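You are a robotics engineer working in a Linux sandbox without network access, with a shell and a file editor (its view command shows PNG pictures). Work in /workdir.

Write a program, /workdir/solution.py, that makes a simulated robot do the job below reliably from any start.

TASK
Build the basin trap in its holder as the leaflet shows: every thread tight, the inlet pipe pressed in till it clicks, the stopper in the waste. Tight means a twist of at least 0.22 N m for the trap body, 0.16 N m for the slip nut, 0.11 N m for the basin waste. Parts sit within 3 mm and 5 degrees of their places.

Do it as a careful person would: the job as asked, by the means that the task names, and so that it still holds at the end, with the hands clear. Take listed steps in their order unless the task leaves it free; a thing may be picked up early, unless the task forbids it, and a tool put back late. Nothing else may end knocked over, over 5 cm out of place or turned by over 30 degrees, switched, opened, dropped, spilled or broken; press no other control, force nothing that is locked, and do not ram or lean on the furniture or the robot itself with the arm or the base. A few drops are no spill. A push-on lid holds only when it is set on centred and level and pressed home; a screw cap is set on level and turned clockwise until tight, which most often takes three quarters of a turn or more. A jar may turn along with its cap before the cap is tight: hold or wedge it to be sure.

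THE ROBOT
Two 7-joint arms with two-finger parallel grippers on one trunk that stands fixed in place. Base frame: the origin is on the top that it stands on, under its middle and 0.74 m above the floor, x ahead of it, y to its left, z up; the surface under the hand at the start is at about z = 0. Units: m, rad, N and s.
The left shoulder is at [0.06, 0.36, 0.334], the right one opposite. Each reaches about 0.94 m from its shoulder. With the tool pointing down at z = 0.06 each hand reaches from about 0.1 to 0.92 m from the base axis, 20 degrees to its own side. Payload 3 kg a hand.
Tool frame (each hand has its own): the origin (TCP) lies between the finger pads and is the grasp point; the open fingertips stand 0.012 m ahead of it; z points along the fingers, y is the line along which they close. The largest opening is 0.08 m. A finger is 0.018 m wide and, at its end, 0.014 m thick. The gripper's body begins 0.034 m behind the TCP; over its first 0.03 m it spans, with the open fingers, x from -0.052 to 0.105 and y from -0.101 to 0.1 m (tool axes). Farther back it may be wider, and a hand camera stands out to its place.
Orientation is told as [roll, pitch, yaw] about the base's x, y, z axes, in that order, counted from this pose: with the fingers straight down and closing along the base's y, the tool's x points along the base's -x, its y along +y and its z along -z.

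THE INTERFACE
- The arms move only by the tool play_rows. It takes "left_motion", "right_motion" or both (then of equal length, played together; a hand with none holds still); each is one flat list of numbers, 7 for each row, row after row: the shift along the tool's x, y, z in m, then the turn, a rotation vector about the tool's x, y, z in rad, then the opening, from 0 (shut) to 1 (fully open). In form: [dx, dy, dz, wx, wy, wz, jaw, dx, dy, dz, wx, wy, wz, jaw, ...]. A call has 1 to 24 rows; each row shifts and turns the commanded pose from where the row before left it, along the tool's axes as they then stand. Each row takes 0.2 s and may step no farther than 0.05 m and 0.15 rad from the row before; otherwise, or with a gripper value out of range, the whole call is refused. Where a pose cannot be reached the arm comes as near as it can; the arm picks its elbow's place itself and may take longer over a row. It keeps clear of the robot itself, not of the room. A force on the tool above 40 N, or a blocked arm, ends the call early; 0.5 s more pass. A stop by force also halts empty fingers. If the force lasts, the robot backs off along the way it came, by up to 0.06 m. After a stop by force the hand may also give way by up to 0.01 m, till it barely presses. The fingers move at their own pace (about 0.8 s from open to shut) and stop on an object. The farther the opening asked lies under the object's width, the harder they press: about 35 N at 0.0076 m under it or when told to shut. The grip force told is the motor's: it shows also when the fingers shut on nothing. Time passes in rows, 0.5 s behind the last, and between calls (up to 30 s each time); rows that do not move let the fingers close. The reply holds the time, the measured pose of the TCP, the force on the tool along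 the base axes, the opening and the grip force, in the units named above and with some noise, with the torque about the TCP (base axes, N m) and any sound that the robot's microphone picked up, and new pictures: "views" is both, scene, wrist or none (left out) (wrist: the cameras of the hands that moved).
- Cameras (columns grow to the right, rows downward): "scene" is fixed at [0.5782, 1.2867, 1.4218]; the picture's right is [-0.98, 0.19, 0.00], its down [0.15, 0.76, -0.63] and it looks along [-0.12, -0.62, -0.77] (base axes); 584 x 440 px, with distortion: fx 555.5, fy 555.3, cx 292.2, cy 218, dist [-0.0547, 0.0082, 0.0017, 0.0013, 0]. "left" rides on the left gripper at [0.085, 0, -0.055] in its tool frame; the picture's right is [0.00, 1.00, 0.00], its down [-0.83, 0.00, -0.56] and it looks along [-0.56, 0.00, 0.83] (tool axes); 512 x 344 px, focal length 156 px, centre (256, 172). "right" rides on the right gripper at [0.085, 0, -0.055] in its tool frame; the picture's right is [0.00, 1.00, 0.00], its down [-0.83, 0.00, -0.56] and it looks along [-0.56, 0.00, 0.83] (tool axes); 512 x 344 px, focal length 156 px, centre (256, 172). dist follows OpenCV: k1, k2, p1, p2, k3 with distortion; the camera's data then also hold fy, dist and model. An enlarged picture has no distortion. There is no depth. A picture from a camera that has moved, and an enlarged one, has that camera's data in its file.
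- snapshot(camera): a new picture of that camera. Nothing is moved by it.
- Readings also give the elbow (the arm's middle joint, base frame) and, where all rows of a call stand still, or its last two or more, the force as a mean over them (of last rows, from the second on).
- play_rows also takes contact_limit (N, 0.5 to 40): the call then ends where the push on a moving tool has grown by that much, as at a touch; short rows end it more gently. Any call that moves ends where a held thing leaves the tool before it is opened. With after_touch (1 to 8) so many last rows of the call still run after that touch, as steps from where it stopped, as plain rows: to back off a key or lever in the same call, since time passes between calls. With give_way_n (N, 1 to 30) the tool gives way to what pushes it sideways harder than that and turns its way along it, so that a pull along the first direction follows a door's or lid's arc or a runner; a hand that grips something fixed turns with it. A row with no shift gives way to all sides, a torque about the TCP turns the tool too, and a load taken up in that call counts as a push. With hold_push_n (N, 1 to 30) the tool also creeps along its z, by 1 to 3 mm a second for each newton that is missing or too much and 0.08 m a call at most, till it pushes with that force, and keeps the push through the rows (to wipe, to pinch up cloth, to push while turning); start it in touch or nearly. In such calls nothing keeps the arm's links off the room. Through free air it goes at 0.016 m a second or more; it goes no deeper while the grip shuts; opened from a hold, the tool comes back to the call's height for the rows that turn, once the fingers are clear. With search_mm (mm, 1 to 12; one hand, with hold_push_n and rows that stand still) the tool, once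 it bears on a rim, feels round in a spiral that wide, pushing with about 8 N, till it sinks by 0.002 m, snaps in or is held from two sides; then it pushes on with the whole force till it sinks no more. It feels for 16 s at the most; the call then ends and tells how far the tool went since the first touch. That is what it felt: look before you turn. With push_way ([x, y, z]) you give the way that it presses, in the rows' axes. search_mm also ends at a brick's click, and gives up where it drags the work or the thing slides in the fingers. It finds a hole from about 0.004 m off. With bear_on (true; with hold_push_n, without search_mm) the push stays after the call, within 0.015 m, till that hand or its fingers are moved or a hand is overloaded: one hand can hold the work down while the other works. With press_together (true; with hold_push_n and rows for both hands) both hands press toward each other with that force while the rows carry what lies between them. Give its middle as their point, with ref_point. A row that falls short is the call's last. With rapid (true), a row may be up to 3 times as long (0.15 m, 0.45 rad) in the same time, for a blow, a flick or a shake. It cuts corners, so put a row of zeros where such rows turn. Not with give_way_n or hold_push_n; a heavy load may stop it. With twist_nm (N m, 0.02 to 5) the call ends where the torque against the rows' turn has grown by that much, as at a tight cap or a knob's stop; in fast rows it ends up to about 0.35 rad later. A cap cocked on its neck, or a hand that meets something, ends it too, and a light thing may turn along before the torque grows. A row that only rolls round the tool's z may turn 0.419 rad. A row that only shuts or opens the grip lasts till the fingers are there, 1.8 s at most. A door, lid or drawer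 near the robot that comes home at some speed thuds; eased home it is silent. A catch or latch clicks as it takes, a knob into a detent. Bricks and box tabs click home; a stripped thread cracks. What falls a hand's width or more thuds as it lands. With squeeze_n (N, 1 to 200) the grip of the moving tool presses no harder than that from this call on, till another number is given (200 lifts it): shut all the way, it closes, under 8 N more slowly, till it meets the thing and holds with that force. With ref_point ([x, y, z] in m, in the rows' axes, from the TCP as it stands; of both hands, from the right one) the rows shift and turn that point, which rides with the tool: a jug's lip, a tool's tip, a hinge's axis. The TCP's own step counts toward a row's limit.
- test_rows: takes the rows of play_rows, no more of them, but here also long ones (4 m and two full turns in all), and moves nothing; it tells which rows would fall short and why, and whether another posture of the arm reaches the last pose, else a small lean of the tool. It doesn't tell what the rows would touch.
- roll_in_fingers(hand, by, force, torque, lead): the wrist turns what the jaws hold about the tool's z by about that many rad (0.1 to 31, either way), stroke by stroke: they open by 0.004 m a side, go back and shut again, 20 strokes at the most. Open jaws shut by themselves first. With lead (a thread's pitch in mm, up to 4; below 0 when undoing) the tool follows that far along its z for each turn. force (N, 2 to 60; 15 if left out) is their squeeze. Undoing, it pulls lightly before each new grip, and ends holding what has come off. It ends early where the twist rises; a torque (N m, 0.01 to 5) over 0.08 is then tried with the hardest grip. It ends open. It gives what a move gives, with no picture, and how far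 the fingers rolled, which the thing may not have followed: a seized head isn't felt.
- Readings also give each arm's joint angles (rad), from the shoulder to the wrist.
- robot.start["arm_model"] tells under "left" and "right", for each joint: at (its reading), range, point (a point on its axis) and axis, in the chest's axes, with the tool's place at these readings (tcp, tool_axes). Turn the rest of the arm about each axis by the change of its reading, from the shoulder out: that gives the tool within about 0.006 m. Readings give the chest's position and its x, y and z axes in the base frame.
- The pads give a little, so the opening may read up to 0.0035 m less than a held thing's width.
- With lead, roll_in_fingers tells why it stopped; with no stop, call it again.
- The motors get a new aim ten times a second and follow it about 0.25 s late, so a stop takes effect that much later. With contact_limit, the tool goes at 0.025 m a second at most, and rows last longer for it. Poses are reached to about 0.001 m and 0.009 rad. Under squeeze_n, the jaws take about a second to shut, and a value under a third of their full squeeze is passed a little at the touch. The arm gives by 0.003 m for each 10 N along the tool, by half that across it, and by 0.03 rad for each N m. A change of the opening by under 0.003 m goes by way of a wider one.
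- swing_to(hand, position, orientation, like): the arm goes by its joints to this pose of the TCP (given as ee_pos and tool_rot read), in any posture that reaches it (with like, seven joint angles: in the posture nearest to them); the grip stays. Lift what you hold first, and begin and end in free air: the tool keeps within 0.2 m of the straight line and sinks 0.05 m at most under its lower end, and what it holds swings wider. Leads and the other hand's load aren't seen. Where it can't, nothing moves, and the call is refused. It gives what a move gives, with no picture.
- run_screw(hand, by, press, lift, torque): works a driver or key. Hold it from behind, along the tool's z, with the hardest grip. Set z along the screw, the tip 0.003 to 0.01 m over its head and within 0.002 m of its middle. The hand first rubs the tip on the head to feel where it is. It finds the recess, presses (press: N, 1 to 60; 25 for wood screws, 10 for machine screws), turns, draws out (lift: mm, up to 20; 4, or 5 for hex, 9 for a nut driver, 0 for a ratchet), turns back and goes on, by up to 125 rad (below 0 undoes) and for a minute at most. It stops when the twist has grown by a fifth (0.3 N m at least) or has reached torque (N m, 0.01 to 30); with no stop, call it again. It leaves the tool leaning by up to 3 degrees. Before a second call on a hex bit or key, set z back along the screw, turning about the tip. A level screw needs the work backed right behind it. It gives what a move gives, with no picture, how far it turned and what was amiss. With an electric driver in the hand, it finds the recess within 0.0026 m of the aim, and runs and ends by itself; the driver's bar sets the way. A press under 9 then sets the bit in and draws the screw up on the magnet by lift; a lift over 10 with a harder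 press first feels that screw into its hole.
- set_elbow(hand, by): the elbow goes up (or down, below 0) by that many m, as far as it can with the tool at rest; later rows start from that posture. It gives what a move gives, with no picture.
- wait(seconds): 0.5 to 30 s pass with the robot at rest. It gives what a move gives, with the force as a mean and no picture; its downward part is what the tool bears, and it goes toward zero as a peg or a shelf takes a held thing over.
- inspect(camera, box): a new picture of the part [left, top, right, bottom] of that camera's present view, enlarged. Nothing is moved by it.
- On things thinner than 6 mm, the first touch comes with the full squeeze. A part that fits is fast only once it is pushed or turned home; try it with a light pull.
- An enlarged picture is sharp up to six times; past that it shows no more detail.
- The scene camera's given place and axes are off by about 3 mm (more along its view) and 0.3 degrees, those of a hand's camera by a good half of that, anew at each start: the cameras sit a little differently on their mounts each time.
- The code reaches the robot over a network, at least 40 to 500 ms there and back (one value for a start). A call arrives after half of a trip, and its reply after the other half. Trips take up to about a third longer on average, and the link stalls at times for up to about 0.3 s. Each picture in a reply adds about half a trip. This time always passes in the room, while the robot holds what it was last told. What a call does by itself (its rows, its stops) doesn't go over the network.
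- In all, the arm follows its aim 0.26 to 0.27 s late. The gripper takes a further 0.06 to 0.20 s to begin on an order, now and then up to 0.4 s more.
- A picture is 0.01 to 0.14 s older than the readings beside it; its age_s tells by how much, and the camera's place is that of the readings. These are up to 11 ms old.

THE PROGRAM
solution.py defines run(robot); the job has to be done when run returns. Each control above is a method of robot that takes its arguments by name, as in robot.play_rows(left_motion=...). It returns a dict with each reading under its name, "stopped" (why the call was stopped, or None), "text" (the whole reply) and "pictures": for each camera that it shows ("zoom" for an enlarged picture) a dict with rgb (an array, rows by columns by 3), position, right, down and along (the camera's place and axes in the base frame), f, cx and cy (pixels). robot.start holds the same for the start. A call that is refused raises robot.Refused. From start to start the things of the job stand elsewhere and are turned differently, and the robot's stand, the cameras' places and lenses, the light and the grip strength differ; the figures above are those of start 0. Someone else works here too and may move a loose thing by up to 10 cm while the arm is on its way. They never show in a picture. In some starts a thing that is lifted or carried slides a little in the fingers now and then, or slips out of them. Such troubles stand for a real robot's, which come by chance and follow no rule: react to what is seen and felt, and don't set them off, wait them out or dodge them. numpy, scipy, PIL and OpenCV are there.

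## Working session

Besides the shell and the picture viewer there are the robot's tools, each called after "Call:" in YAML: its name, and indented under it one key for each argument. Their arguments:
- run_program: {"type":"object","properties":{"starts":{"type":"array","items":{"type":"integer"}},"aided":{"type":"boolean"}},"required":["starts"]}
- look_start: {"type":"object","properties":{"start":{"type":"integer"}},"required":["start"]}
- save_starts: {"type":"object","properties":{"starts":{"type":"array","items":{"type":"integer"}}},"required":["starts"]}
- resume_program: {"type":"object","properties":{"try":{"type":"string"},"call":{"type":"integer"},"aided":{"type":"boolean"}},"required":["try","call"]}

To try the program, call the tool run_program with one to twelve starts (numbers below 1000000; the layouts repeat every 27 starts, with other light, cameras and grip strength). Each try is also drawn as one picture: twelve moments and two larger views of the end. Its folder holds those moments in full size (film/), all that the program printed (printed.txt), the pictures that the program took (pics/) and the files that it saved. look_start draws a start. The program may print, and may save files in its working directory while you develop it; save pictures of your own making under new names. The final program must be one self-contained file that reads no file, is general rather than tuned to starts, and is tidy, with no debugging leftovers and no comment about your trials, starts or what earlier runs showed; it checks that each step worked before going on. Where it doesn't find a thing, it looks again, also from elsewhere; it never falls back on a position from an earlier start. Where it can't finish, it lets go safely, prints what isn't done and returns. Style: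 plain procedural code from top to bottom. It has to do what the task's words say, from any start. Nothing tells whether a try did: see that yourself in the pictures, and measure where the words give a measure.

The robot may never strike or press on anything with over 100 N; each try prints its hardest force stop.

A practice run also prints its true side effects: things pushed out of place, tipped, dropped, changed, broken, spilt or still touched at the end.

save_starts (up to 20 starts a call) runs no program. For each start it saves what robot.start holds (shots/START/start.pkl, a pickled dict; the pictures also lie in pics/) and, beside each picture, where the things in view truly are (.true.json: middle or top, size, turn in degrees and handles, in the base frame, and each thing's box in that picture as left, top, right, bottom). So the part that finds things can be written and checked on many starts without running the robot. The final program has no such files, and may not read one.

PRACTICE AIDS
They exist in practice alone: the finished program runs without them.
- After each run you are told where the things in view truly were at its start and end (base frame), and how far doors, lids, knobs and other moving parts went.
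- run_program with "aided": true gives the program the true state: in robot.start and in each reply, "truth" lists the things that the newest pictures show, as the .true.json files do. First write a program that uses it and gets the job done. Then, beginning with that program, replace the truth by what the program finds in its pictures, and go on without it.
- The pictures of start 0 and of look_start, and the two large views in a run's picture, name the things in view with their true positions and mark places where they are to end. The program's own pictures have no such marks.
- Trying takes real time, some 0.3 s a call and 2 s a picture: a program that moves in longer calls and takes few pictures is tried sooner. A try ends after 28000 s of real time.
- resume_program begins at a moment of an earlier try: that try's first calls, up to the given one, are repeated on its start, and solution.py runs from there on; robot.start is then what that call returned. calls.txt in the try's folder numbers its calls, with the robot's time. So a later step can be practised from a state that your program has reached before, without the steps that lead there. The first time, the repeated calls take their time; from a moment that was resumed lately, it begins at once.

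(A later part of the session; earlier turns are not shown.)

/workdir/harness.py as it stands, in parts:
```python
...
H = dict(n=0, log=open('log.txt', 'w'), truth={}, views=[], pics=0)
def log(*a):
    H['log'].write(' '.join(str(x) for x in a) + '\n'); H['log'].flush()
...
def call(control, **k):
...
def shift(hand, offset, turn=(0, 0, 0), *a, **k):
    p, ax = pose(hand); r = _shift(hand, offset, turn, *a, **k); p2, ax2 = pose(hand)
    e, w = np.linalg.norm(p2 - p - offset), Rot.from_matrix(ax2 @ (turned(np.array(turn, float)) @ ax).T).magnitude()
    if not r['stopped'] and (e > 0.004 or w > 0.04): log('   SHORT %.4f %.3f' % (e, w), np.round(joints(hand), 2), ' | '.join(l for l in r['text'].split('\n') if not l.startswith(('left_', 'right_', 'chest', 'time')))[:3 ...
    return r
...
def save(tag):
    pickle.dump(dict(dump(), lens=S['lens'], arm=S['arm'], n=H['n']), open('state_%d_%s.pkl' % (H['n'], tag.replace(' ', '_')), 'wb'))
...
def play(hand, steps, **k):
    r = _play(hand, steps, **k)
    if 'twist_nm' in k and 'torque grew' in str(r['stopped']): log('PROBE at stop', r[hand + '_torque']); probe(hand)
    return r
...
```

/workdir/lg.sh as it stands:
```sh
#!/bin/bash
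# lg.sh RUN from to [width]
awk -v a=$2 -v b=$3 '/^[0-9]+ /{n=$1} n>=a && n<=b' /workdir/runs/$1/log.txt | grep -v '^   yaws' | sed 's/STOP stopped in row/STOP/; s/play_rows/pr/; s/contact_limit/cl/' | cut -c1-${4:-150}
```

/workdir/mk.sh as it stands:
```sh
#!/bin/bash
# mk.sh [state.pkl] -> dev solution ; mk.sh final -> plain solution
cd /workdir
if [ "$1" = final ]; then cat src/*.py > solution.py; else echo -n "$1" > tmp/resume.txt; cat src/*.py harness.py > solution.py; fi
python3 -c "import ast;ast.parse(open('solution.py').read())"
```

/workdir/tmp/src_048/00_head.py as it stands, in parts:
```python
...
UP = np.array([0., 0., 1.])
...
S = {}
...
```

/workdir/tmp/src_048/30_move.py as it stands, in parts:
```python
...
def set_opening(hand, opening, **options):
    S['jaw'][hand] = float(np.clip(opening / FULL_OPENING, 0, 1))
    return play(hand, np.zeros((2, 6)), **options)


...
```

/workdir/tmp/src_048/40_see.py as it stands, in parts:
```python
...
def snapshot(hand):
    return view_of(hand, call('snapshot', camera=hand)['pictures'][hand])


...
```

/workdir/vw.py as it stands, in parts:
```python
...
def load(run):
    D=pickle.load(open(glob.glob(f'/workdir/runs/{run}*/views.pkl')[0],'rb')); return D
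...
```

View /workdir/tmp/a.png

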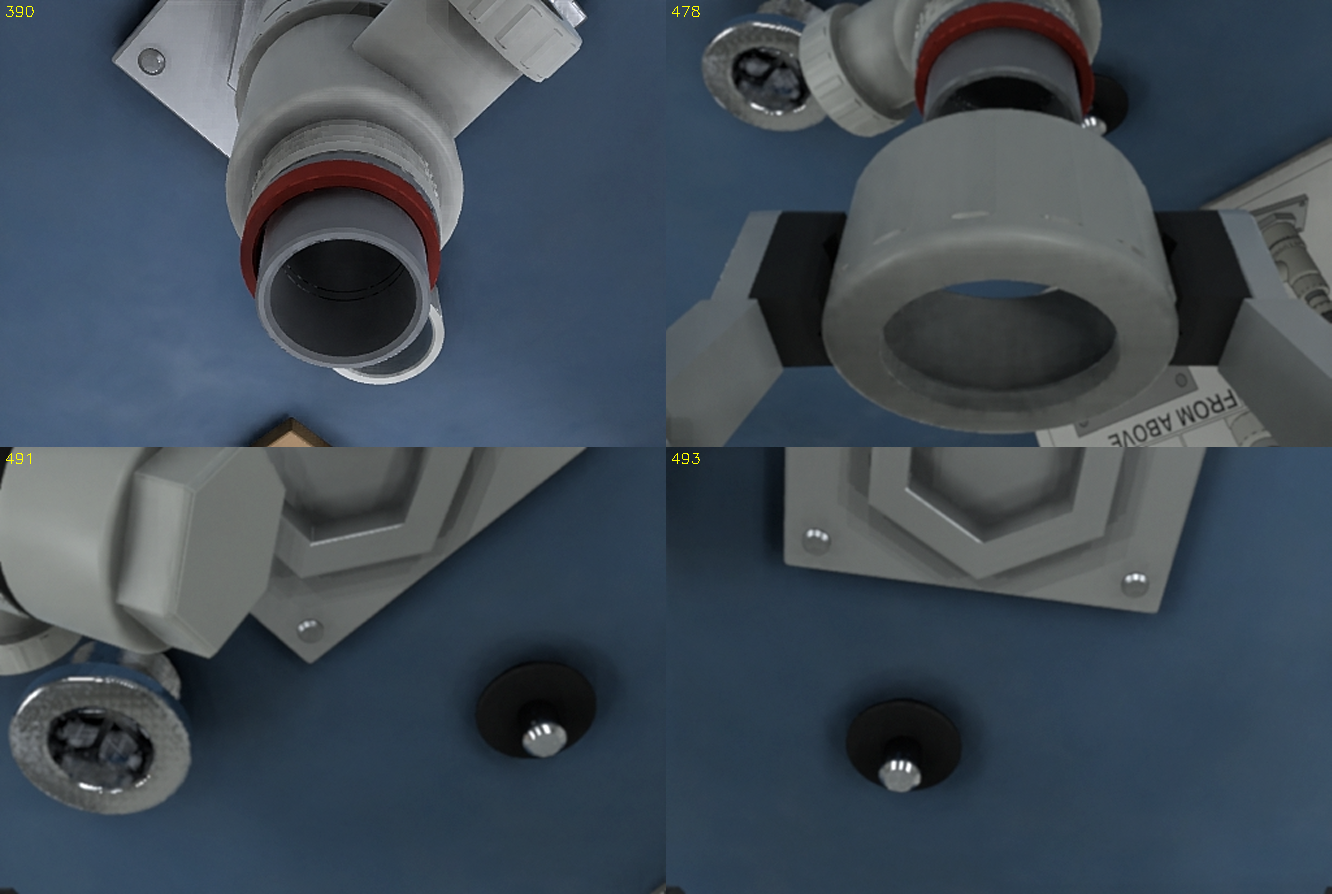

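```bash
cd /workdir; ls runs/053_start2/state_48*; cat > tmp/exp.py <<'E'
def restore(robot, path):
    S.clear(); S.update(pickle.load(open('/workdir/' + path, 'rb'))); H['n'] = S.pop('n'); S.update(robot=robot, now=robot.start)
def side_pic():
    p = S['robot'].snapshot(camera='scene')['pictures']['scene']; l = (np.append(S['holder'][:2], 0.08) - p['position']) @ np.array([p['right'], p['down'], p['along']]).T
    u = l[:2] / l[2] * p.get('f', 555) + [p['cx'], p['cy']]
    call('inspect', camera='scene', box=[int(u[0] - 49), int(u[1] - 37), int(u[0] + 49), int(u[1] + 37)])
def tr(): log('   T', [(k, v.get('centre'), v.get('tilt'), v.get('yaw')) for k, v in H['truth'].items() if k in ('trap cup', 'slip nut', 'trap body')])
def experiment(robot, path):
    restore(robot, path)
    call('wait', seconds=1); snapshot('left'); tr(); side_pic(); tr()
    log(S['now']['text'])
E
./mk.sh runs/053_start2/state_482_secure_slip_nut.pkl
```

```text
runs/053_start2/state_482_secure_slip_nut.pkl
```

Call:
resume_program:
  try: "053_start2"
  call: 487
  aided: true

```text
start 2: the program ran to its end; ended at 942 s after 4 calls; force stops 0; side effects: bt nut is still touched; picture: runs/054_start2/film.png
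truly, at the start (base frame, m): trap cup middle [0.419, 0.173, 0.026], turned 87.0 degrees; hair catcher middle [0.482, 0.262, 0.026], turned -72.0 degrees; cup seal middle [0.441, 0.442, 0.02], turned -137.0 degrees; dip pipe middle [0.188, -0.152, 0.055], turned -128.0 degrees; neck seal middle [0.386, 0.39, 0.021], turned -137.0 degrees; waste washer middle [0.335, 0.342, 0.02], turned -137.0 degrees; waste stopper middle [0.383, 0.018, 0.014], turned -104.0 degrees; trap body middle [0.69, 0.285, 0.037], turned -121.0 degrees; slip nut middle [0.201, 0.17, 0.012], turned -109.0 degrees; inlet pipe middle [0.081, 0.208, 0.024], turned -18.0 degrees; basin waste middle [0.238, 0.019, 0.019], turned 123.0 degrees; trap leaflet middle [0.583, -0.05, 0.133], turned -122.0 degrees; seal board middle [0.39, 0.394, 0.009], turned -137.0 degrees
truly, at the end (base frame, m): trap cup middle [0.313, 0.113, 0.039], turned -14.0 degrees; cup seal middle [0.315, 0.113, 0.055], turned 167.0 degrees; dip pipe middle [0.32, 0.114, 0.097], turned -138.0 degrees; waste stopper middle [0.383, 0.018, 0.014], turned -104.0 degrees; trap body middle [0.31, 0.104, 0.094], turned -137.0 degrees; slip nut middle [0.324, 0.113, 0.132], turned -166.0 degrees; inlet pipe middle [0.081, 0.208, 0.024], turned -18.0 degrees; basin waste middle [0.238, 0.019, 0.019], turned 123.0 degrees; trap leaflet middle [0.583, -0.05, 0.133], turned -122.0 degrees; seal board middle [0.39, 0.394, 0.009], turned -137.0 degrees
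calls 485 time 940.6
```

```bash
cd /workdir; d=$(ls -d runs/054*); cut -c1-250 $d/log.txt | head -30; ls $d/pics | tail
```

```text
483 t=940.6 wait l {'seconds': 1}  -> [0.311  0.113  0.1311] op=0.0753 F=[-0.2, -0.7, -2.1]   
484 t=-1.0 snapshot l   pic#1   
   T [('trap cup', [0.313, 0.113, 0.039], 6, -14.0), ('trap body', [0.31, 0.104, 0.094], 6, -137.0), ('slip nut', [0.324, 0.113, 0.132], 6, -166.0)]
485 t=-1.0 inspect s {'box': [270, 214, 368, 288]}  pic#2   
   T [('trap cup', [0.313, 0.113, 0.039], 6, -14.0), ('trap body', [0.31, 0.104, 0.094], 6, -137.0), ('slip nut', [0.324, 0.113, 0.132], 6, -166.0)]
time: 940.6
left_ee_pos: [0.311, 0.113, 0.1311]
left_tool_rot: [0.0, 0.005, -1.534]
left_ft_force: [-0.2, -0.7, -2.1]
left_mean force: [-0.54, -0.28, -1.83]
left_torque: [-0.02, 0.05, 0.01]
left_opening: 0.0753
left_grip_force: 0.0
left_joint angles: [0.611, -0.143, 0.183, 2.876, 0.056, 0.412, -0.792]
left_elbow: [0.0825, 0.3286, 0.6574]
right_ee_pos: [0.2988, -0.384, 0.5705]
right_tool_rot: [0.003, 0.0, 0.696]
right_ft_force: [0.0, -0.3, 0.7]
right_mean force: [-0.22, 0.06, -0.09]
right_torque: [-0.01, 0.01, 0.05]
right_opening: 0.08
right_grip_force: 0.1
right_joint angles: [-0.093, -0.897, -0.005, 2.197, 0.0, 1.843, -0.792]
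right_elbow: [-0.1334, -0.3415, 0.5986]
chest position: [-0.0, -0.0001, 0.3341]
chest axes: [[1.0, 0.0, 0.0], [0.0, 1.0, 0.0], [0.0, 0.0, 1.0]]
543_left.json
543_left.png
544_scene.json
544_scene.png
545_zoom.json
545_zoom.png
```

```bash
cd /workdir; python3 -c "
from PIL import Image
a=Image.open('runs/054_start2/pics/543_left.png').convert('RGB').crop((130,120,390,300)).resize((780,540),Image.LANCZOS); b=Image.open('runs/054_start2/pics/545_zoom.png').convert('RGB')
W=Image.new('RGB',(780+b.width,540)); W.paste(a,(0,0)); W.paste(b,(780,0)); W.save('tmp/a.png')"
```

```text
(no output)
```

View /workdir/tmp/a.png

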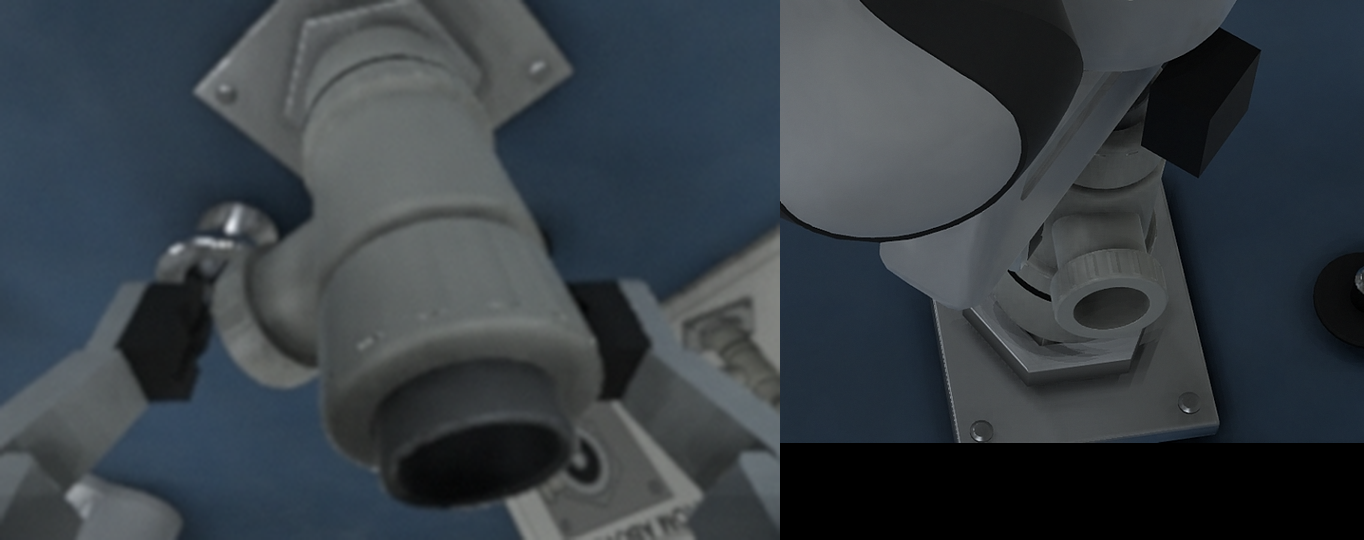

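```bash
cd /workdir
cat > tmp/exp_head.py <<'E'
def restore(robot, path):
    S.clear(); S.update(pickle.load(open('/workdir/' + path, 'rb'))); H['n'] = S.pop('n'); S.update(robot=robot, now=robot.start)
def tr(tag=''):
    r = call('wait', seconds=1); snapshot(S['hand'])
    log('   T', tag, r[S['hand'] + '_mean force'], r[S['hand'] + '_grip_force'], [(k, v.get('centre'), v.get('tilt'), v.get('yaw')) for k, v in H['truth'].items() if k in ('trap cup', 'slip nut')])
E
cat tmp/exp_head.py > tmp/exp.py; cat >> tmp/exp.py <<'E'
def experiment(robot, path):
    restore(robot, path); h = 'left'
    set_opening(h, 0, squeeze_n=10); tr('shut'); set_opening(h, 0.056); tr('open56')
    shift(h, -0.004 * UP, stride=0.002, contact_limit=8); tr('down')
    shift(h, -0.004 * UP, stride=0.002, contact_limit=8); tr('down')
    play(h, [[0, 0, 0, 0, 0, 0.03]] * 10, twist_nm=0.2); tr('turn')
    set_opening(h, 0, squeeze_n=200); tr('hard'); set_opening(h, 0.056); tr('open56')
E
./mk.sh runs/053_start2/state_482_secure_slip_nut.pkl
```

```text
(no output)
```

Call:
resume_program:
  try: "053_start2"
  call: 487
  aided: true

```text
start 2: the program ran to its end; ended at 967 s after 21 calls; force stops 0; side effects: none; picture: runs/055_start2/film.png
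truly, at the start (base frame, m): trap cup middle [0.419, 0.173, 0.026], turned 87.0 degrees; hair catcher middle [0.482, 0.262, 0.026], turned -72.0 degrees; cup seal middle [0.441, 0.442, 0.02], turned -137.0 degrees; dip pipe middle [0.188, -0.152, 0.055], turned -128.0 degrees; neck seal middle [0.386, 0.39, 0.021], turned -137.0 degrees; waste washer middle [0.335, 0.342, 0.02], turned -137.0 degrees; waste stopper middle [0.383, 0.018, 0.014], turned -104.0 degrees; trap body middle [0.69, 0.285, 0.037], turned -121.0 degrees; slip nut middle [0.201, 0.17, 0.012], turned -109.0 degrees; inlet pipe middle [0.081, 0.208, 0.024], turned -18.0 degrees; basin waste middle [0.238, 0.019, 0.019], turned 123.0 degrees; trap leaflet middle [0.583, -0.05, 0.133], turned -122.0 degrees; seal board middle [0.39, 0.394, 0.009], turned -137.0 degrees
truly, at the end (base frame, m): trap cup middle [0.311, 0.113, 0.036], turned -14.0 degrees; cup seal middle [0.311, 0.113, 0.052], turned 167.0 degrees; dip pipe middle [0.312, 0.114, 0.095], turned -138.0 degrees; waste stopper middle [0.383, 0.018, 0.014], turned -104.0 degrees; trap body middle [0.302, 0.104, 0.091], turned -138.0 degrees; slip nut middle [0.311, 0.113, 0.13], turned -166.0 degrees; inlet pipe middle [0.081, 0.208, 0.024], turned -18.0 degrees; basin waste middle [0.238, 0.019, 0.019], turned 123.0 degrees; trap leaflet middle [0.583, -0.05, 0.133], turned -122.0 degrees; seal board middle [0.39, 0.394, 0.009], turned -137.0 degrees
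calls 503 time 966.5
```

```bash
cd /workdir; d=$(ls -d runs/055*); grep -vE 'wait|snapshot' $d/log.txt | cut -c1-200
```

```text
483 t=942.0 play_rows l {'squeeze_n': 10} x2 d=[0. 0. 0.] w=0.00 jaw=0.000 -> [0.3111 0.1128 0.132 ] op=0.0489 F=[0.0, -0.5, 0.4]   
   T shut [-0.11, 0.23, 0.08] 10.6 [('trap cup', [0.311, 0.113, 0.036], 0, -14.0), ('slip nut', [0.311, 0.112, 0.13], 0, -166.0)]
486 t=945.6 play_rows l  x2 d=[0. 0. 0.] w=0.00 jaw=0.056 -> [0.3111 0.1128 0.1319] op=0.0561 F=[0.5, -0.6, -0.9]   
   T open56 [0.27, 0.08, -0.14] 0.1 [('trap cup', [0.311, 0.113, 0.036], 0, -14.0), ('slip nut', [0.311, 0.113, 0.13], 0, -166.0)]
489 t=948.8 play_rows l {'contact_limit': 8} x2 d=[-0. -0.  4.] w=0.00 jaw=0.056 -> [0.3104 0.1136 0.128 ] op=0.0561 F=[0.6, 1.0, -0.1]   
   T down [0.09, 0.02, -0.1] 0.2 [('trap cup', [0.311, 0.113, 0.036], 0, -14.0), ('slip nut', [0.311, 0.113, 0.13], 0, -166.0)]
492 t=952.1 play_rows l {'contact_limit': 8} x2 d=[-0. -0.  4.] w=0.00 jaw=0.056 -> [0.312  0.1132 0.1233] op=0.0561 F=[0.5, 0.2, 0.3]   
   T down [-0.11, 0.21, 0.17] 0.0 [('trap cup', [0.311, 0.113, 0.036], 0, -14.0), ('slip nut', [0.311, 0.113, 0.13], 0, -166.0)]
495 t=957.0 play_rows l {'twist_nm': 0.2} x10 d=[0. 0. 0.] w=0.30 jaw=0.056 -> [0.3113 0.1128 0.1242] op=0.0561 F=[-0.6, 0.3, -0.3]   
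   T turn [0.12, -0.08, -0.09] 0.2 [('trap cup', [0.311, 0.113, 0.036], 0, -14.0), ('slip nut', [0.311, 0.113, 0.13], 0, -166.0)]
498 t=961.3 play_rows l {'squeeze_n': 200} x2 d=[0. 0. 0.] w=0.00 jaw=0.000 -> [0.3113 0.1129 0.1243] op=0.0512 F=[0.4, -0.1, 0.3]   
   T hard [-0.01, 0.21, 0.09] 35.2 [('trap cup', [0.311, 0.113, 0.036], 0, -14.0), ('slip nut', [0.312, 0.113, 0.13], 0, -166.0)]
501 t=964.8 play_rows l  x2 d=[0. 0. 0.] w=0.00 jaw=0.056 -> [0.3113 0.1129 0.1242] op=0.0559 F=[-0.4, 0.2, 0.0]   
   T open56 [-0.01, -0.28, -0.1] 0.0 [('trap cup', [0.311, 0.113, 0.036], 0, -14.0), ('slip nut', [0.311, 0.113, 0.13], 0, -166.0)]
```

```bash
cd /workdir; f() { ./lg.sh $1 $2 $3 $4 | grep -vE 'swing_to|wait|inspect|snapshot|TEXT' | sed "s/'size.*'tilt'/tilt/; s/ t=[0-9.]*//; s/ w=-*0.00//; s/  */ /g"; }; f 053_start4 279 345 160; echo; f 053_start3 463 527 160 | head -60
```

```text
 fit trap body q=0.68 foot [0.3405 0.0518 0.0591] moved [ 0. -0.4 -1.4] tilt=0.015 err_mm=[0.9 1.5 0.1] 
 tipped trap body q=0.69 mid [0.3403 0.051 0.0969] tilt 0
 turn trap body q=0.75 yaw=-80.6 true -80.0
 on_trap trap body 0.0055395602789293005
 TRUE 279 trap body 0.0055 tilt 1 {'centre': [0.342, 0.037, 0.096], 'tilt': 0}
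280 pr l {'cl': 6} x1 d=[-0.3 0.2 18.7] jaw=0.064 -> [0.3412 0.0494 0.1549] op=0.0637 F=[0.5, -0.2, 0.5] 
281 pr l {'cl': 6} x1 d=[ 1. -1.1 12.8] jaw=0.064 -> [0.3407 0.0507 0.1426] op=0.0637 F=[-0.8, 0.3, -0.2] 
282 pr l {'cl': 6} x1 d=[-0.1 -0.3 7.5] jaw=0.064 -> [0.3405 0.051 0.1344] op=0.0637 F=[0.1, 0.3, -0.1] 
283 pr l {'squeeze_n': 30} x2 d=[0. 0. 0.] jaw=0.000 -> [0.3405 0.0509 0.1342] op=0.0390 F=[0.3, -0.4, 0.8] 
284 pr l {'cl': 2} x4 d=[ 0. 0.1 -8. ] jaw=0.000 -> [0.3403 0.0512 0.1434] op=0.0390 F=[-1.1, -0.1, -1.6] 
PRINT Trying again: the trap body is not home
285 pr l x2 d=[ 0.1 0.3 -38.5] jaw=0.000 -> [0.3397 0.0519 0.1818] op=0.0390 F=[-0.2, 0.5, -1.5] 
== put_on left trap body
 fit trap body q=0.80 foot [0.3403 0.0515 0.1066] moved [-0.3 -1.3 0.8] tilt=0.009 err_mm=[ 0.7 0.2 -0.4] 
 turn trap body q=0.30 yaw=-97.5 true -80.0
 fit trap body q=0.81 foot [0.3392 0.0498 0.0972] moved [-0.3 -0.4 -0.5] tilt=0.011 err_mm=[0.1 0.2 0.2] 
 turn trap body q=0.33 yaw=-85.5 true -59.0
 fit hair catcher q=0.00 foot [0.3405 0.0491 0.0239] moved [0. 0. 0.] tilt=0.001 err_mm=[ 2.5 -0.9 -37.1] 
290 pr l x2 d=[-25.5 4.3 -3.7] w=-0.17 jaw=0.000 -> [0.3481 0.0248 0.1771] op=0.0390 F=[0.7, -0.1, -0.8] 
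 fit trap body q=0.74 foot [0.3478 0.0244 0.1014] moved [-0.3 0.4 0. ] tilt=0.015 err_mm=[ 0.4 0.1 -0.6] 
 turn trap body q=0.35 yaw=-76.1 true -50.0
 fit hair catcher q=0.14 foot [0.3409 0.0491 0.0239] moved [0.4 0. 0. ] tilt=0.002 err_mm=[ -6.1 25.1 -42.1] 
292 pr l x1 d=[ 0.9 -0.2 0.5] jaw=0.000 -> [0.3476 0.0265 0.1762] op=0.0390 F=[0.0, 0.1, -0.6] 
 fit trap body q=0.77 foot [0.3472 0.0254 0.1013] moved [ 0.5 -0.6 0.7] tilt=0.017 err_mm=[0.1 0.2 1.3] 
 turn trap body q=0.32 yaw=-75.8 true -49.0
 fit hair catcher q=0.12 foot [0.3413 0.0491 0.0239] moved [ 0.8 -0. 0. ] tilt=0.002 err_mm=[ -4.7 24.1 -41.1] 
294 pr l {'cl': 6} x1 d=[24.7 -0.3 3.4] jaw=0.000 -> [0.3404 0.049 0.1717] op=0.0390 F=[-0.1, -0.2, -1.0] 
295 pr l {'cl': 6} x1 d=[ 1.1 0.5 11.9] jaw=0.000 -> [0.3408 0.0503 0.1607] op=0.0390 F=[0.0, 0.9, -1.6] 
296 pr l {'cl': 6} x1 d=[-0. -0.4 7.9] w=-0.01 jaw=0.000 -> [0.3412 0.05 0.1536] op=0.0390 F=[0.1, -0.9, -1.3] 
297 pr l x2 d=[ 0.2 -0.4 0.5] jaw=0.000 -> [0.3405 0.0512 0.1532] op=0.0390 F=[-0.4, 0.2, -0.6] 
298 pr l x2 d=[-0.6 -0.2 0.2] jaw=0.000 -> [0.3395 0.0503 0.152 ] op=0.0390 F=[0.3, -0.9, -1.7] 
299 pr l x2 d=[-0.2 0.6 -0.5] jaw=0.000 -> [0.3403 0.0507 0.1527] op=0.0390 F=[0.3, 0.9, -1.2] 
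300 pr l {'cl': 5} x4 d=[ 0. 0.1 16. ] jaw=0.000 -> [0.3397 0.05 0.146 ] op=0.0390 F=[0.0, -0.2, -0.1] STOP 4 (left hand): the force on the t
301 pr l {'hold_push_n': 4} x6 d=[0. 0. 0.] jaw=0.000 -> [0.3397 0.0507 0.1458] op=0.0390 F=[-0.4, 1.0, 2.7] 
302 pr l {'cl': 5} x2 d=[0. 0. 9.1] jaw=0.000 -> [0.3399 0.0506 0.1458] op=0.0390 F=[0.6, 1.4, 0.8] STOP 2 (left hand): the force on the tool c
303 pr l {'hold_push_n': 4} x6 d=[0. 0. 0.] jaw=0.000 -> [0.34 0.0506 0.1458] op=0.0390 F=[0.3, 0.3, 3.4] 
304 pr l {'hold_push_n': 8, 'search_mm': 3} x6 d=[0. 0. 0.] jaw=0.000 -> [0.3382 0.0495 0.145 ] op=0.0390 F=[1.9, -0.3, 6.7] 
305 pr l {'cl': 5} x2 d=[ 0. -0. 8.3] jaw=0.000 -> [0.3385 0.05 0.1449] op=0.0390 F=[0.4, 0.7, 0.0] STOP 2 (left hand): the force on the too
306 pr l {'hold_push_n': 4} x6 d=[0. 0. 0.] jaw=0.000 -> [0.3378 0.0495 0.145 ] op=0.0391 F=[2.6, -0.4, 2.6] 
307 pr l {'hold_push_n': 8, 'search_mm': 3} x6 d=[0. 0. 0.] jaw=0.000 -> [0.339 0.0511 0.1439] op=0.0391 F=[-2.6, 0.7, 5.1] 
308 pr l {'cl': 5} x2 d=[0. 0.1 7.2] jaw=0.000 -> [0.3391 0.0511 0.144 ] op=0.0391 F=[0.3, -0.2, 0.1] STOP 2 (left hand): the force on the tool 
309 pr l {'hold_push_n': 4} x6 d=[0. 0. 0.] jaw=0.000 -> [0.3397 0.0513 0.1441] op=0.0391 F=[-1.1, 0.1, 2.5] 
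PRINT Trying again: the trap body does not go in
310 pr l x2 d=[ -0.1 -0.3 -37.8] jaw=0.000 -> [0.3393 0.0525 0.1811] op=0.0391 F=[0.5, 0.6, -1.0] 
== put_on left trap body
 fit trap body q=0.77 foot [0.3393 0.0495 0.1074] moved [ 0. -1.8 1.2] tilt=0.029 err_mm=[-0.2 -1. 1.4] 
 turn trap body q=0.29 yaw=-73.1 true -51.0
 fit trap body q=0.79 foot [0.3395 0.0494 0.0976] moved [ 0.2 0.1 -0.5] tilt=0.029 err_mm=[ 0.6 -1.4 0.6] 
 turn trap body q=0.29 yaw=-75.0 true -53.0
 fit hair catcher q=0.20 foot [0.3403 0.0495 0.0239] moved [-0.1 0.4 -0. ] tilt=0.002 err_mm=[ 2.3 0.5 -37.1] 
315 pr l x1 d=[-25.7 0.4 -3.3] w=0.02 jaw=0.000 -> [0.346 0.0271 0.1743] op=0.0391 F=[-0.5, 0.2, -0.9] 
 fit trap body q=0.79 foot [0.3459 0.0244 0.1001] moved [-0.2 0.2 0. ] tilt=0.028 err_mm=[ 0.7 -1.7 1.1] 
 turn trap body q=0.35 yaw=-75.5 true -55.0
 fit hair catcher q=0.12 foot [0.3411 0.0489 0.0239] moved [ 0.7 -0.2 0. ] tilt=0.002 err_mm=[ -2.9 24.9 -40.1] 
317 pr l x1 d=[ 0.2 0.5 -0.8] w=0.01 jaw=0.000 -> [0.3471 0.0279 0.1751] op=0.0391 F=[-0.4, 0.7, -1.9] 
 fit trap body q=0.79 foot [0.3464 0.0257 0.1009] moved [-0.2 -0.1 0. ] tilt=0.025 err_mm=[ 0.1 -1.4 0.9] 
 turn trap body q=0.34 yaw=-76.0 true -55.0
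 fit hair catcher q=0.13 foot [0.3409 0.0492 0.0239] moved [0.4 0.1 0. ] tilt=0.002 err_mm=[ -4.1 24.2 -41.1] 
319 pr l {'cl': 6} x1 d=[24.7 -0.5 3.2] jaw=0.000 -> [0.3395 0.0515 0.1725] op=0.0391 F=[0.4, 0.0, -1.6] 
320 pr l {'cl': 6} x1 d=[-0. 1.3 13.4] jaw=0.000 -> [0.3407 0.0515 0.1593] op=0.0391 F=[-0.3, 0.3, -0.8] 
321 pr l {'cl': 6} x1 d=[0.3 0.3 7.2] jaw=0.000 -> [0.342 0.0525 0.1518] op=0.0391 F=[0.0, -0.6, -1.9] 
322 pr l x2 d=[-0.2 -0.7 -0.2] jaw=0.000 -> [0.342 0.0525 0.152 ] op=0.0391 F=[-0.7, 0.0, -1.7] 
323 pr l x2 d=[-0.2 -0.7 -0. ] jaw=0.000 -> [0.3408 0.0519 0.1524] op=0.0391 F=[-0.8, 0.3, -0.5] 
324 pr l {'cl': 5} x4 d=[ 0. 0. 16.4] jaw=0.000 -> [0.3415 0.0513 0.1448] op=0.0391 F=[0.6, 0.4, 0.9] STOP 4 (left hand): the force on the too
325 pr l {'hold_push_n': 4} x6 d=[0. 0. 0.] jaw=0.000 -> [0.3415 0.0513 0.1447] op=0.0391 F=[-0.7, -0.1, 2.3] 
326 pr l {'cl': 5} x2 d=[ 0. -0. 8.7] jaw=0.000 -> [0.3412 0.0516 0.1448] op=0.0391 F=[-0.2, 0.0, 0.8] STOP 2 (left hand): the force on the to
327 pr l {'hold_push_n': 4} x6 d=[0. 0. 0.] jaw=0.000 -> [0.3413 0.0521 0.1443] op=0.0391 F=[-0.3, -0.2, 3.1] 
328 pr l {'hold_push_n': 8, 'search_mm': 3} x6 d=[0. 0. 0.] jaw=0.000 -> [0.3417 0.0511 0.1439] op=0.0389 F=[-1.5, 1.2, 5.3] 
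329 pr l {'cl': 5} x2 d=[0. 0. 7.9] jaw=0.000 -> [0.3414 0.0511 0.144 ] op=0.0389 F=[-0.5, 0.9, 1.2] STOP 2 (left hand): the force on the tool 
330 pr l {'hold_push_n': 4} x6 d=[0. 0. 0.] jaw=0.000 -> [0.3415 0.051 0.144 ] op=0.0389 F=[-0.1, 0.3, 2.3] 
331 pr l {'hold_push_n': 8, 'search_mm': 3} x6 d=[0. 0. 0.] jaw=0.000 -> [0.3433 0.0507 0.1438] op=0.0387 F=[-2.4, 0.4, 7.4] 
332 pr l {'cl': 5} x2 d=[0. 0. 7.8] jaw=0.000 -> [0.3441 0.0507 0.1439] op=0.0387 F=[-1.2, -0.3, 1.7] STOP 2 (left hand): the force on the tool
333 pr l {'hold_push_n': 4} x6 d=[0. 0. 0.] jaw=0.000 -> [0.3446 0.0508 0.144 ] op=0.0387 F=[-3.0, -0.8, 2.9] 
PRINT Trying again: the trap body does not go in
334 pr l x2 d=[ -0. -0.3 -37.9] jaw=0.000 -> [0.3451 0.0522 0.1815] op=0.0387 F=[0.7, 0.5, -1.8] 
== put_on left trap body
 fit trap body q=0.77 foot [0.3463 0.0488 0.108 ] moved [ 1.7 -0.4 0.6] tilt=0.034 err_mm=[ 0.5 -1.6 1. ] 
 turn trap body q=0.36 yaw=-59.7 true -58.0
 fit trap body q=0.79 foot [0.3391 0.0496 0.0977] moved [ 0.3 0.1 -0.6] tilt=0.032 err_mm=[ 0.6 -1.4 0.7] 
 turn trap body q=0.35 yaw=-74.5 true -75.0
 fit hair catcher q=0.55 foot [0.3399 0.0524 0.0239] moved [-0.6 3.2 -0. ] tilt=0.002 err_mm=[ 1.9 3.4 -38.1] 
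339 pr l x1 d=[-25.7 0.7 -3.1] w=0.03 jaw=0.000 -> [0.3388 0.028 0.1743] op=0.0387 F=[-0.2, -0.4, -1.1] 
 fit trap body q=0.79 foot [0.3393 0.0252 0.1001] moved [-0.5 0.3 -0.1] tilt=0.026 err_mm=[ 0.6 -1.9 1.1] 
 turn trap body q=0.33 yaw=-75.7 true -76.0
 fit hair catcher q=0.10 foot [0.34 0.0489 0.0239] moved [-0.5 -0.2 0. ] tilt=0.000 err_mm=[ 2. 23.9 -40.1] 
341 pr l x1 d=[-0.8 -0.1 -0.8] w=0.01 jaw=0.000 -> [0.3395 0.0276 0.1749] op=0.0387 F=[-0.4, -0.3, -1.5] 
 fit trap body q=0.79 foot [0.3393 0.0244 0.1008] moved [-0.2 -0.2 0.2] tilt=0.031 err_mm=[ 0.4 -1.8 0.8] 
 turn trap body q=0.35 yaw=-77.4 true -77.0
 fit hair catcher q=0.09 foot [0.3401 0.0495 0.0239] moved [-0.3 0.4 -0. ] tilt=0.002 err_mm=[ 2.1 25.5 -41.1] 
343 pr l {'cl': 6} x1 d=[24.7 -0.9 15.9] w=-0.03 jaw=0.000 -> [0.3394 0.0514 0.1604] op=0.0387 F=[0.2, 0.1, -1.0] 
344 pr l {'cl': 6} x1 d=[0.9 1.1 8.4] jaw=0.000 -> [0.3402 0.052 0.1517] op=0.0387 F=[-0.3, 0.0, -0.9] 
345 pr l {'cl': 5} x4 d=[-0. 0. 15.8] jaw=0.000 -> [0.3401 0.0526 0.1441] op=0.0387 F=[-0.6, 1.4, -0.6] STOP 4 (left hand): the force on the t

 fit slip nut q=0.64 foot [0.3413 0.0478 0.1302] moved [-0.2 -2.5 12.6] tilt=0.309 err_mm=[-2.7 -3.2 12.2] 
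 tipped slip nut q=0.80 mid [0.344 0.0513 0.1404] tilt 19
 on_trap slip nut 0.018810671818335713
 TRUE 463 slip nut 0.0188 tilt 19 {'centre': [0.344, 0.051, 0.14], 'tilt': 19}
464 pr r {'cl': 6} x2 d=[-1.5 -4.1 30.2] jaw=0.074 -> [0.3455 0.0513 0.1627] op=0.0747 F=[0.0, 0.7, 0.2] 
465 pr r {'cl': 6} x1 d=[-0.6 0.5 12.4] jaw=0.074 -> [0.3442 0.0523 0.1506] op=0.0747 F=[-0.7, -0.5, 0.5] 
466 pr r {'cl': 6} x1 d=[ 0.7 -0.5 7.3] jaw=0.074 -> [0.3455 0.0519 0.143 ] op=0.0747 F=[-0.2, 0.6, -0.8] 
467 pr r {'squeeze_n': 25} x2 d=[0. 0. 0.] jaw=0.000 -> [0.3454 0.0519 0.143 ] op=0.0513 F=[0.6, -0.1, -0.5] 
468 pr r {'cl': 2} x4 d=[ 0. 0. -8.] jaw=0.000 -> [0.3455 0.0517 0.1511] op=0.0513 F=[0.3, 0.2, -0.2] 
PRINT Trying again: the slip nut is not home
469 pr r x2 d=[ 0. 0. -43.5] jaw=0.000 -> [0.3449 0.0521 0.1941] op=0.0513 F=[0.5, -0.8, 0.2] 
== put_on right slip nut
 fit slip nut q=0.30 foot [0.3409 0.0495 0.172 ] moved [0.4 0.1 0.5] tilt=0.010 err_mm=[-0.1 0.5 5. ] 
 fit dip pipe q=0.68 foot [0.3421 0.0492 0.0397] moved [0.5 0.5 0.1] tilt=0.007 err_mm=[ 1.1 -0.8 -0.3] 
473 pr r {'cl': 6} x1 d=[ 0.6 -1.3 12.9] jaw=0.000 -> [0.3423 0.0499 0.1734] op=0.0513 F=[0.1, -0.1, -0.4] 
474 pr r {'cl': 6} x1 d=[0.5 0.4 6.8] jaw=0.000 -> [0.3424 0.0503 0.1675] op=0.0513 F=[0.4, 0.7, -0.3] 
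475 pr r {'cl': 5} x6 d=[ 2. 0.2 25. ] jaw=0.000 -> [0.3415 0.0505 0.154 ] op=0.0517 F=[0.2, 0.1, 1.1] STOP 6 (right hand): the force on the to
476 pr r {'hold_push_n': 4} x6 d=[0. 0. 0.] jaw=0.000 -> [0.3418 0.0508 0.1536] op=0.0517 F=[0.5, -1.3, 4.2] 
477 pr r {'cl': 5} x3 d=[ 0.9 0.1 11.2] jaw=0.000 -> [0.3411 0.0506 0.1537] op=0.0517 F=[1.4, 0.1, 1.9] STOP 3 (right hand): the force on the to
478 pr r {'hold_push_n': 4} x6 d=[0. 0. 0.] jaw=0.000 -> [0.3412 0.0504 0.1533] op=0.0517 F=[0.1, -0.6, 5.0] 
479 pr r {'hold_push_n': 8, 'search_mm': 3} x6 d=[0. 0. 0.] jaw=0.000 -> [0.3417 0.0493 0.1406] op=0.0516 F=[-0.3, 0.5, 1.2] STOP 6 (right hand):
480 pr r {'hold_push_n': 4} x6 d=[0. 0. 0.] jaw=0.000 -> [0.3422 0.0495 0.1405] op=0.0516 F=[-0.9, 0.7, 5.7] 
481 pr r x2 d=[0. 0. 0.] jaw=0.074 -> [0.3421 0.0494 0.1405] op=0.0742 F=[0.7, -0.3, 0.5] 
== secure right slip nut
482 pr r x2 d=[ -4.7 1.4 -48.9] jaw=0.074 -> [0.3428 0.0504 0.1888] op=0.0742 F=[-0.6, -0.4, -0.1] 
 fit slip nut q=0.58 foot [0.3398 0.0486 0.1292] moved [-0.9 -2.2 13.1] tilt=0.293 err_mm=[-2.2 -0.4 7.2] 
 on_trap slip nut 0.018329951757178664
486 pr r x2 d=[0. 0. 0.] jaw=0.074 -> [0.3403 0.0486 0.1931] op=0.0742 F=[-0.2, 0.0, 0.0] 
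487 pr r x1 d=[-0. 0. -0.1] jaw=0.074 -> [0.3403 0.0486 0.1931] op=0.0742 F=[-0.1, -0.6, 0.2] 
 fit slip nut q=0.53 foot [0.3405 0.0504 0.1292] moved [-0.8 0.9 1.1] tilt=0.286 err_mm=[-1.5 1.4 7.2] 
 on_trap slip nut 0.01817963862110359
489 pr r {'cl': 6} x1 d=[ 1.9 -3.1 29.5] jaw=0.074 -> [0.3434 0.0473 0.1642] op=0.0742 F=[0.6, -0.6, -0.1] 
490 pr r {'cl': 6} x1 d=[-0.2 -0.4 13.6] jaw=0.074 -> [0.3433 0.0482 0.1507] op=0.0742 F=[-1.1, 0.3, -0.9] 
491 pr r {'cl': 6} x1 d=[ 0.7 -0.2 7.1] jaw=0.074 -> [0.3435 0.0479 0.1434] op=0.0742 F=[0.5, -0.5, 0.1] 
492 pr r {'squeeze_n': 25} x2 d=[0. 0. 0.] jaw=0.000 -> [0.3443 0.048 0.1436] op=0.0524 F=[-0.4, 0.0, 1.0] 
493 pr r {'cl': 2} x4 d=[-0. 0. -8.] jaw=0.000 -> [0.3436 0.0473 0.1502] op=0.0524 F=[0.5, -1.2, -0.6] 
PRINT Trying again: the slip nut is not home
494 pr r x2 d=[ -0.1 0.1 -44.4] jaw=0.000 -> [0.3436 0.0473 0.1944] op=0.0524 F=[-0.2, -0.7, -0.1] 
== put_on right slip nut
 fit slip nut q=0.29 foot [0.3402 0.0498 0.1712] moved [-0.4 0. -0.4] tilt=0.006 err_mm=[-0.8 -0.2 7.2] 
 fit dip pipe q=0.60 foot [0.3416 0.0489 0.0396] moved [-0.6 -0.3 -0. ] tilt=0.006 err_mm=[ 1.6 -1.1 -0.4] 
498 pr r x1 d=[-24.1 -1.3 -2.8] jaw=0.000 -> [0.3356 0.0737 0.1836] op=0.0524 F=[0.0, -0.6, -0.1] 
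 fit slip nut q=0.31 foot [0.3351 0.0737 0.1684] moved [-0.4 0.1 -0.2] tilt=0.008 err_mm=[-0.9 -0.3 7.4] 
 fit dip pipe q=0.88 foot [0.3416 0.049 0.0396] moved [-0.5 -0.2 0. ] tilt=0.007 err_mm=[ 1.6 -1. -0.4] 
500 pr r {'cl': 6} x1 d=[21.6 1. 15.7] jaw=0.000 -> [0.341 0.049 0.1734] op=0.0524 F=[-0.1, -0.1, 0.0] 
501 pr r {'cl': 6} x1 d=[-2.1 -0.1 6.5] jaw=0.000 -> [0.3418 0.0488 0.166 ] op=0.0524 F=[0.1, 0.2, -0.9] 
502 pr r x2 d=[-0.4 0.4 -0.5] jaw=0.000 -> [0.3411 0.0501 0.167 ] op=0.0524 F=[0.1, -0.4, -0.2] 
503 pr r {'cl': 5} x5 d=[-5.9 0. 23.9] jaw=0.000 -> [0.3415 0.0502 0.1529] op=0.0520 F=[0.6, 0.9, -0.4] STOP 5 (right hand): the force on the t
504 pr r {'hold_push_n': 4} x6 d=[0. 0. 0.] jaw=0.000 -> [0.3415 0.0498 0.1447] op=0.0520 F=[0.2, 0.4, -0.4] 
505 pr r {'cl': 5} x1 d=[-0.5 0. 2.2] jaw=0.000 -> [0.341 0.0507 0.1425] op=0.0520 F=[0.6, 0.5, 2.0] 
506 pr r {'hold_push_n': 4} x6 d=[0. 0. 0.] jaw=0.000 -> [0.3408 0.0502 0.1421] op=0.0520 F=[0.7, -0.7, 3.7] 
507 pr r {'hold_push_n': 4} x6 d=[0. 0. 0.] jaw=0.000 -> [0.3411 0.0508 0.1422] op=0.0520 F=[-0.8, -0.1, 5.0] 
508 pr r {'hold_push_n': 8, 'search_mm': 3} x6 d=[0. 0. 0.] jaw=0.000 -> [0.3394 0.052 0.142 ] op=0.0517 F=[1.4, -0.5, 10.0] 
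509 pr r {'hold_push_n': 4} x6 d=[0. 0. 0.] jaw=0.000 -> [0.3391 0.0516 0.1421] op=0.0517 F=[0.6, 0.9, 4.8] 
510 pr r x2 d=[0. 0. 0.] jaw=0.074 -> [0.3391 0.0516 0.1421] op=0.0749 F=[-0.2, 0.1, 0.4] 
== secure right slip nut
511 pr r x2 d=[ 11.8 -0.4 -47.5] jaw=0.074 -> [0.3383 0.0505 0.1896] op=0.0749 F=[-0.5, 0.5, 0.0] 
 fit slip nut q=0.61 foot [0.3402 0.0502 0.1284] moved [-1. -1.9 1.8] tilt=0.180 err_mm=[-0.8 -1.8 6.4] 
 on_trap slip nut 0.014740091705626715
515 pr r x2 d=[0. 0. 0.] jaw=0.074 -> [0.3403 0.0506 0.192 ] op=0.0749 F=[-0.4, 0.3, 0.1] 
```

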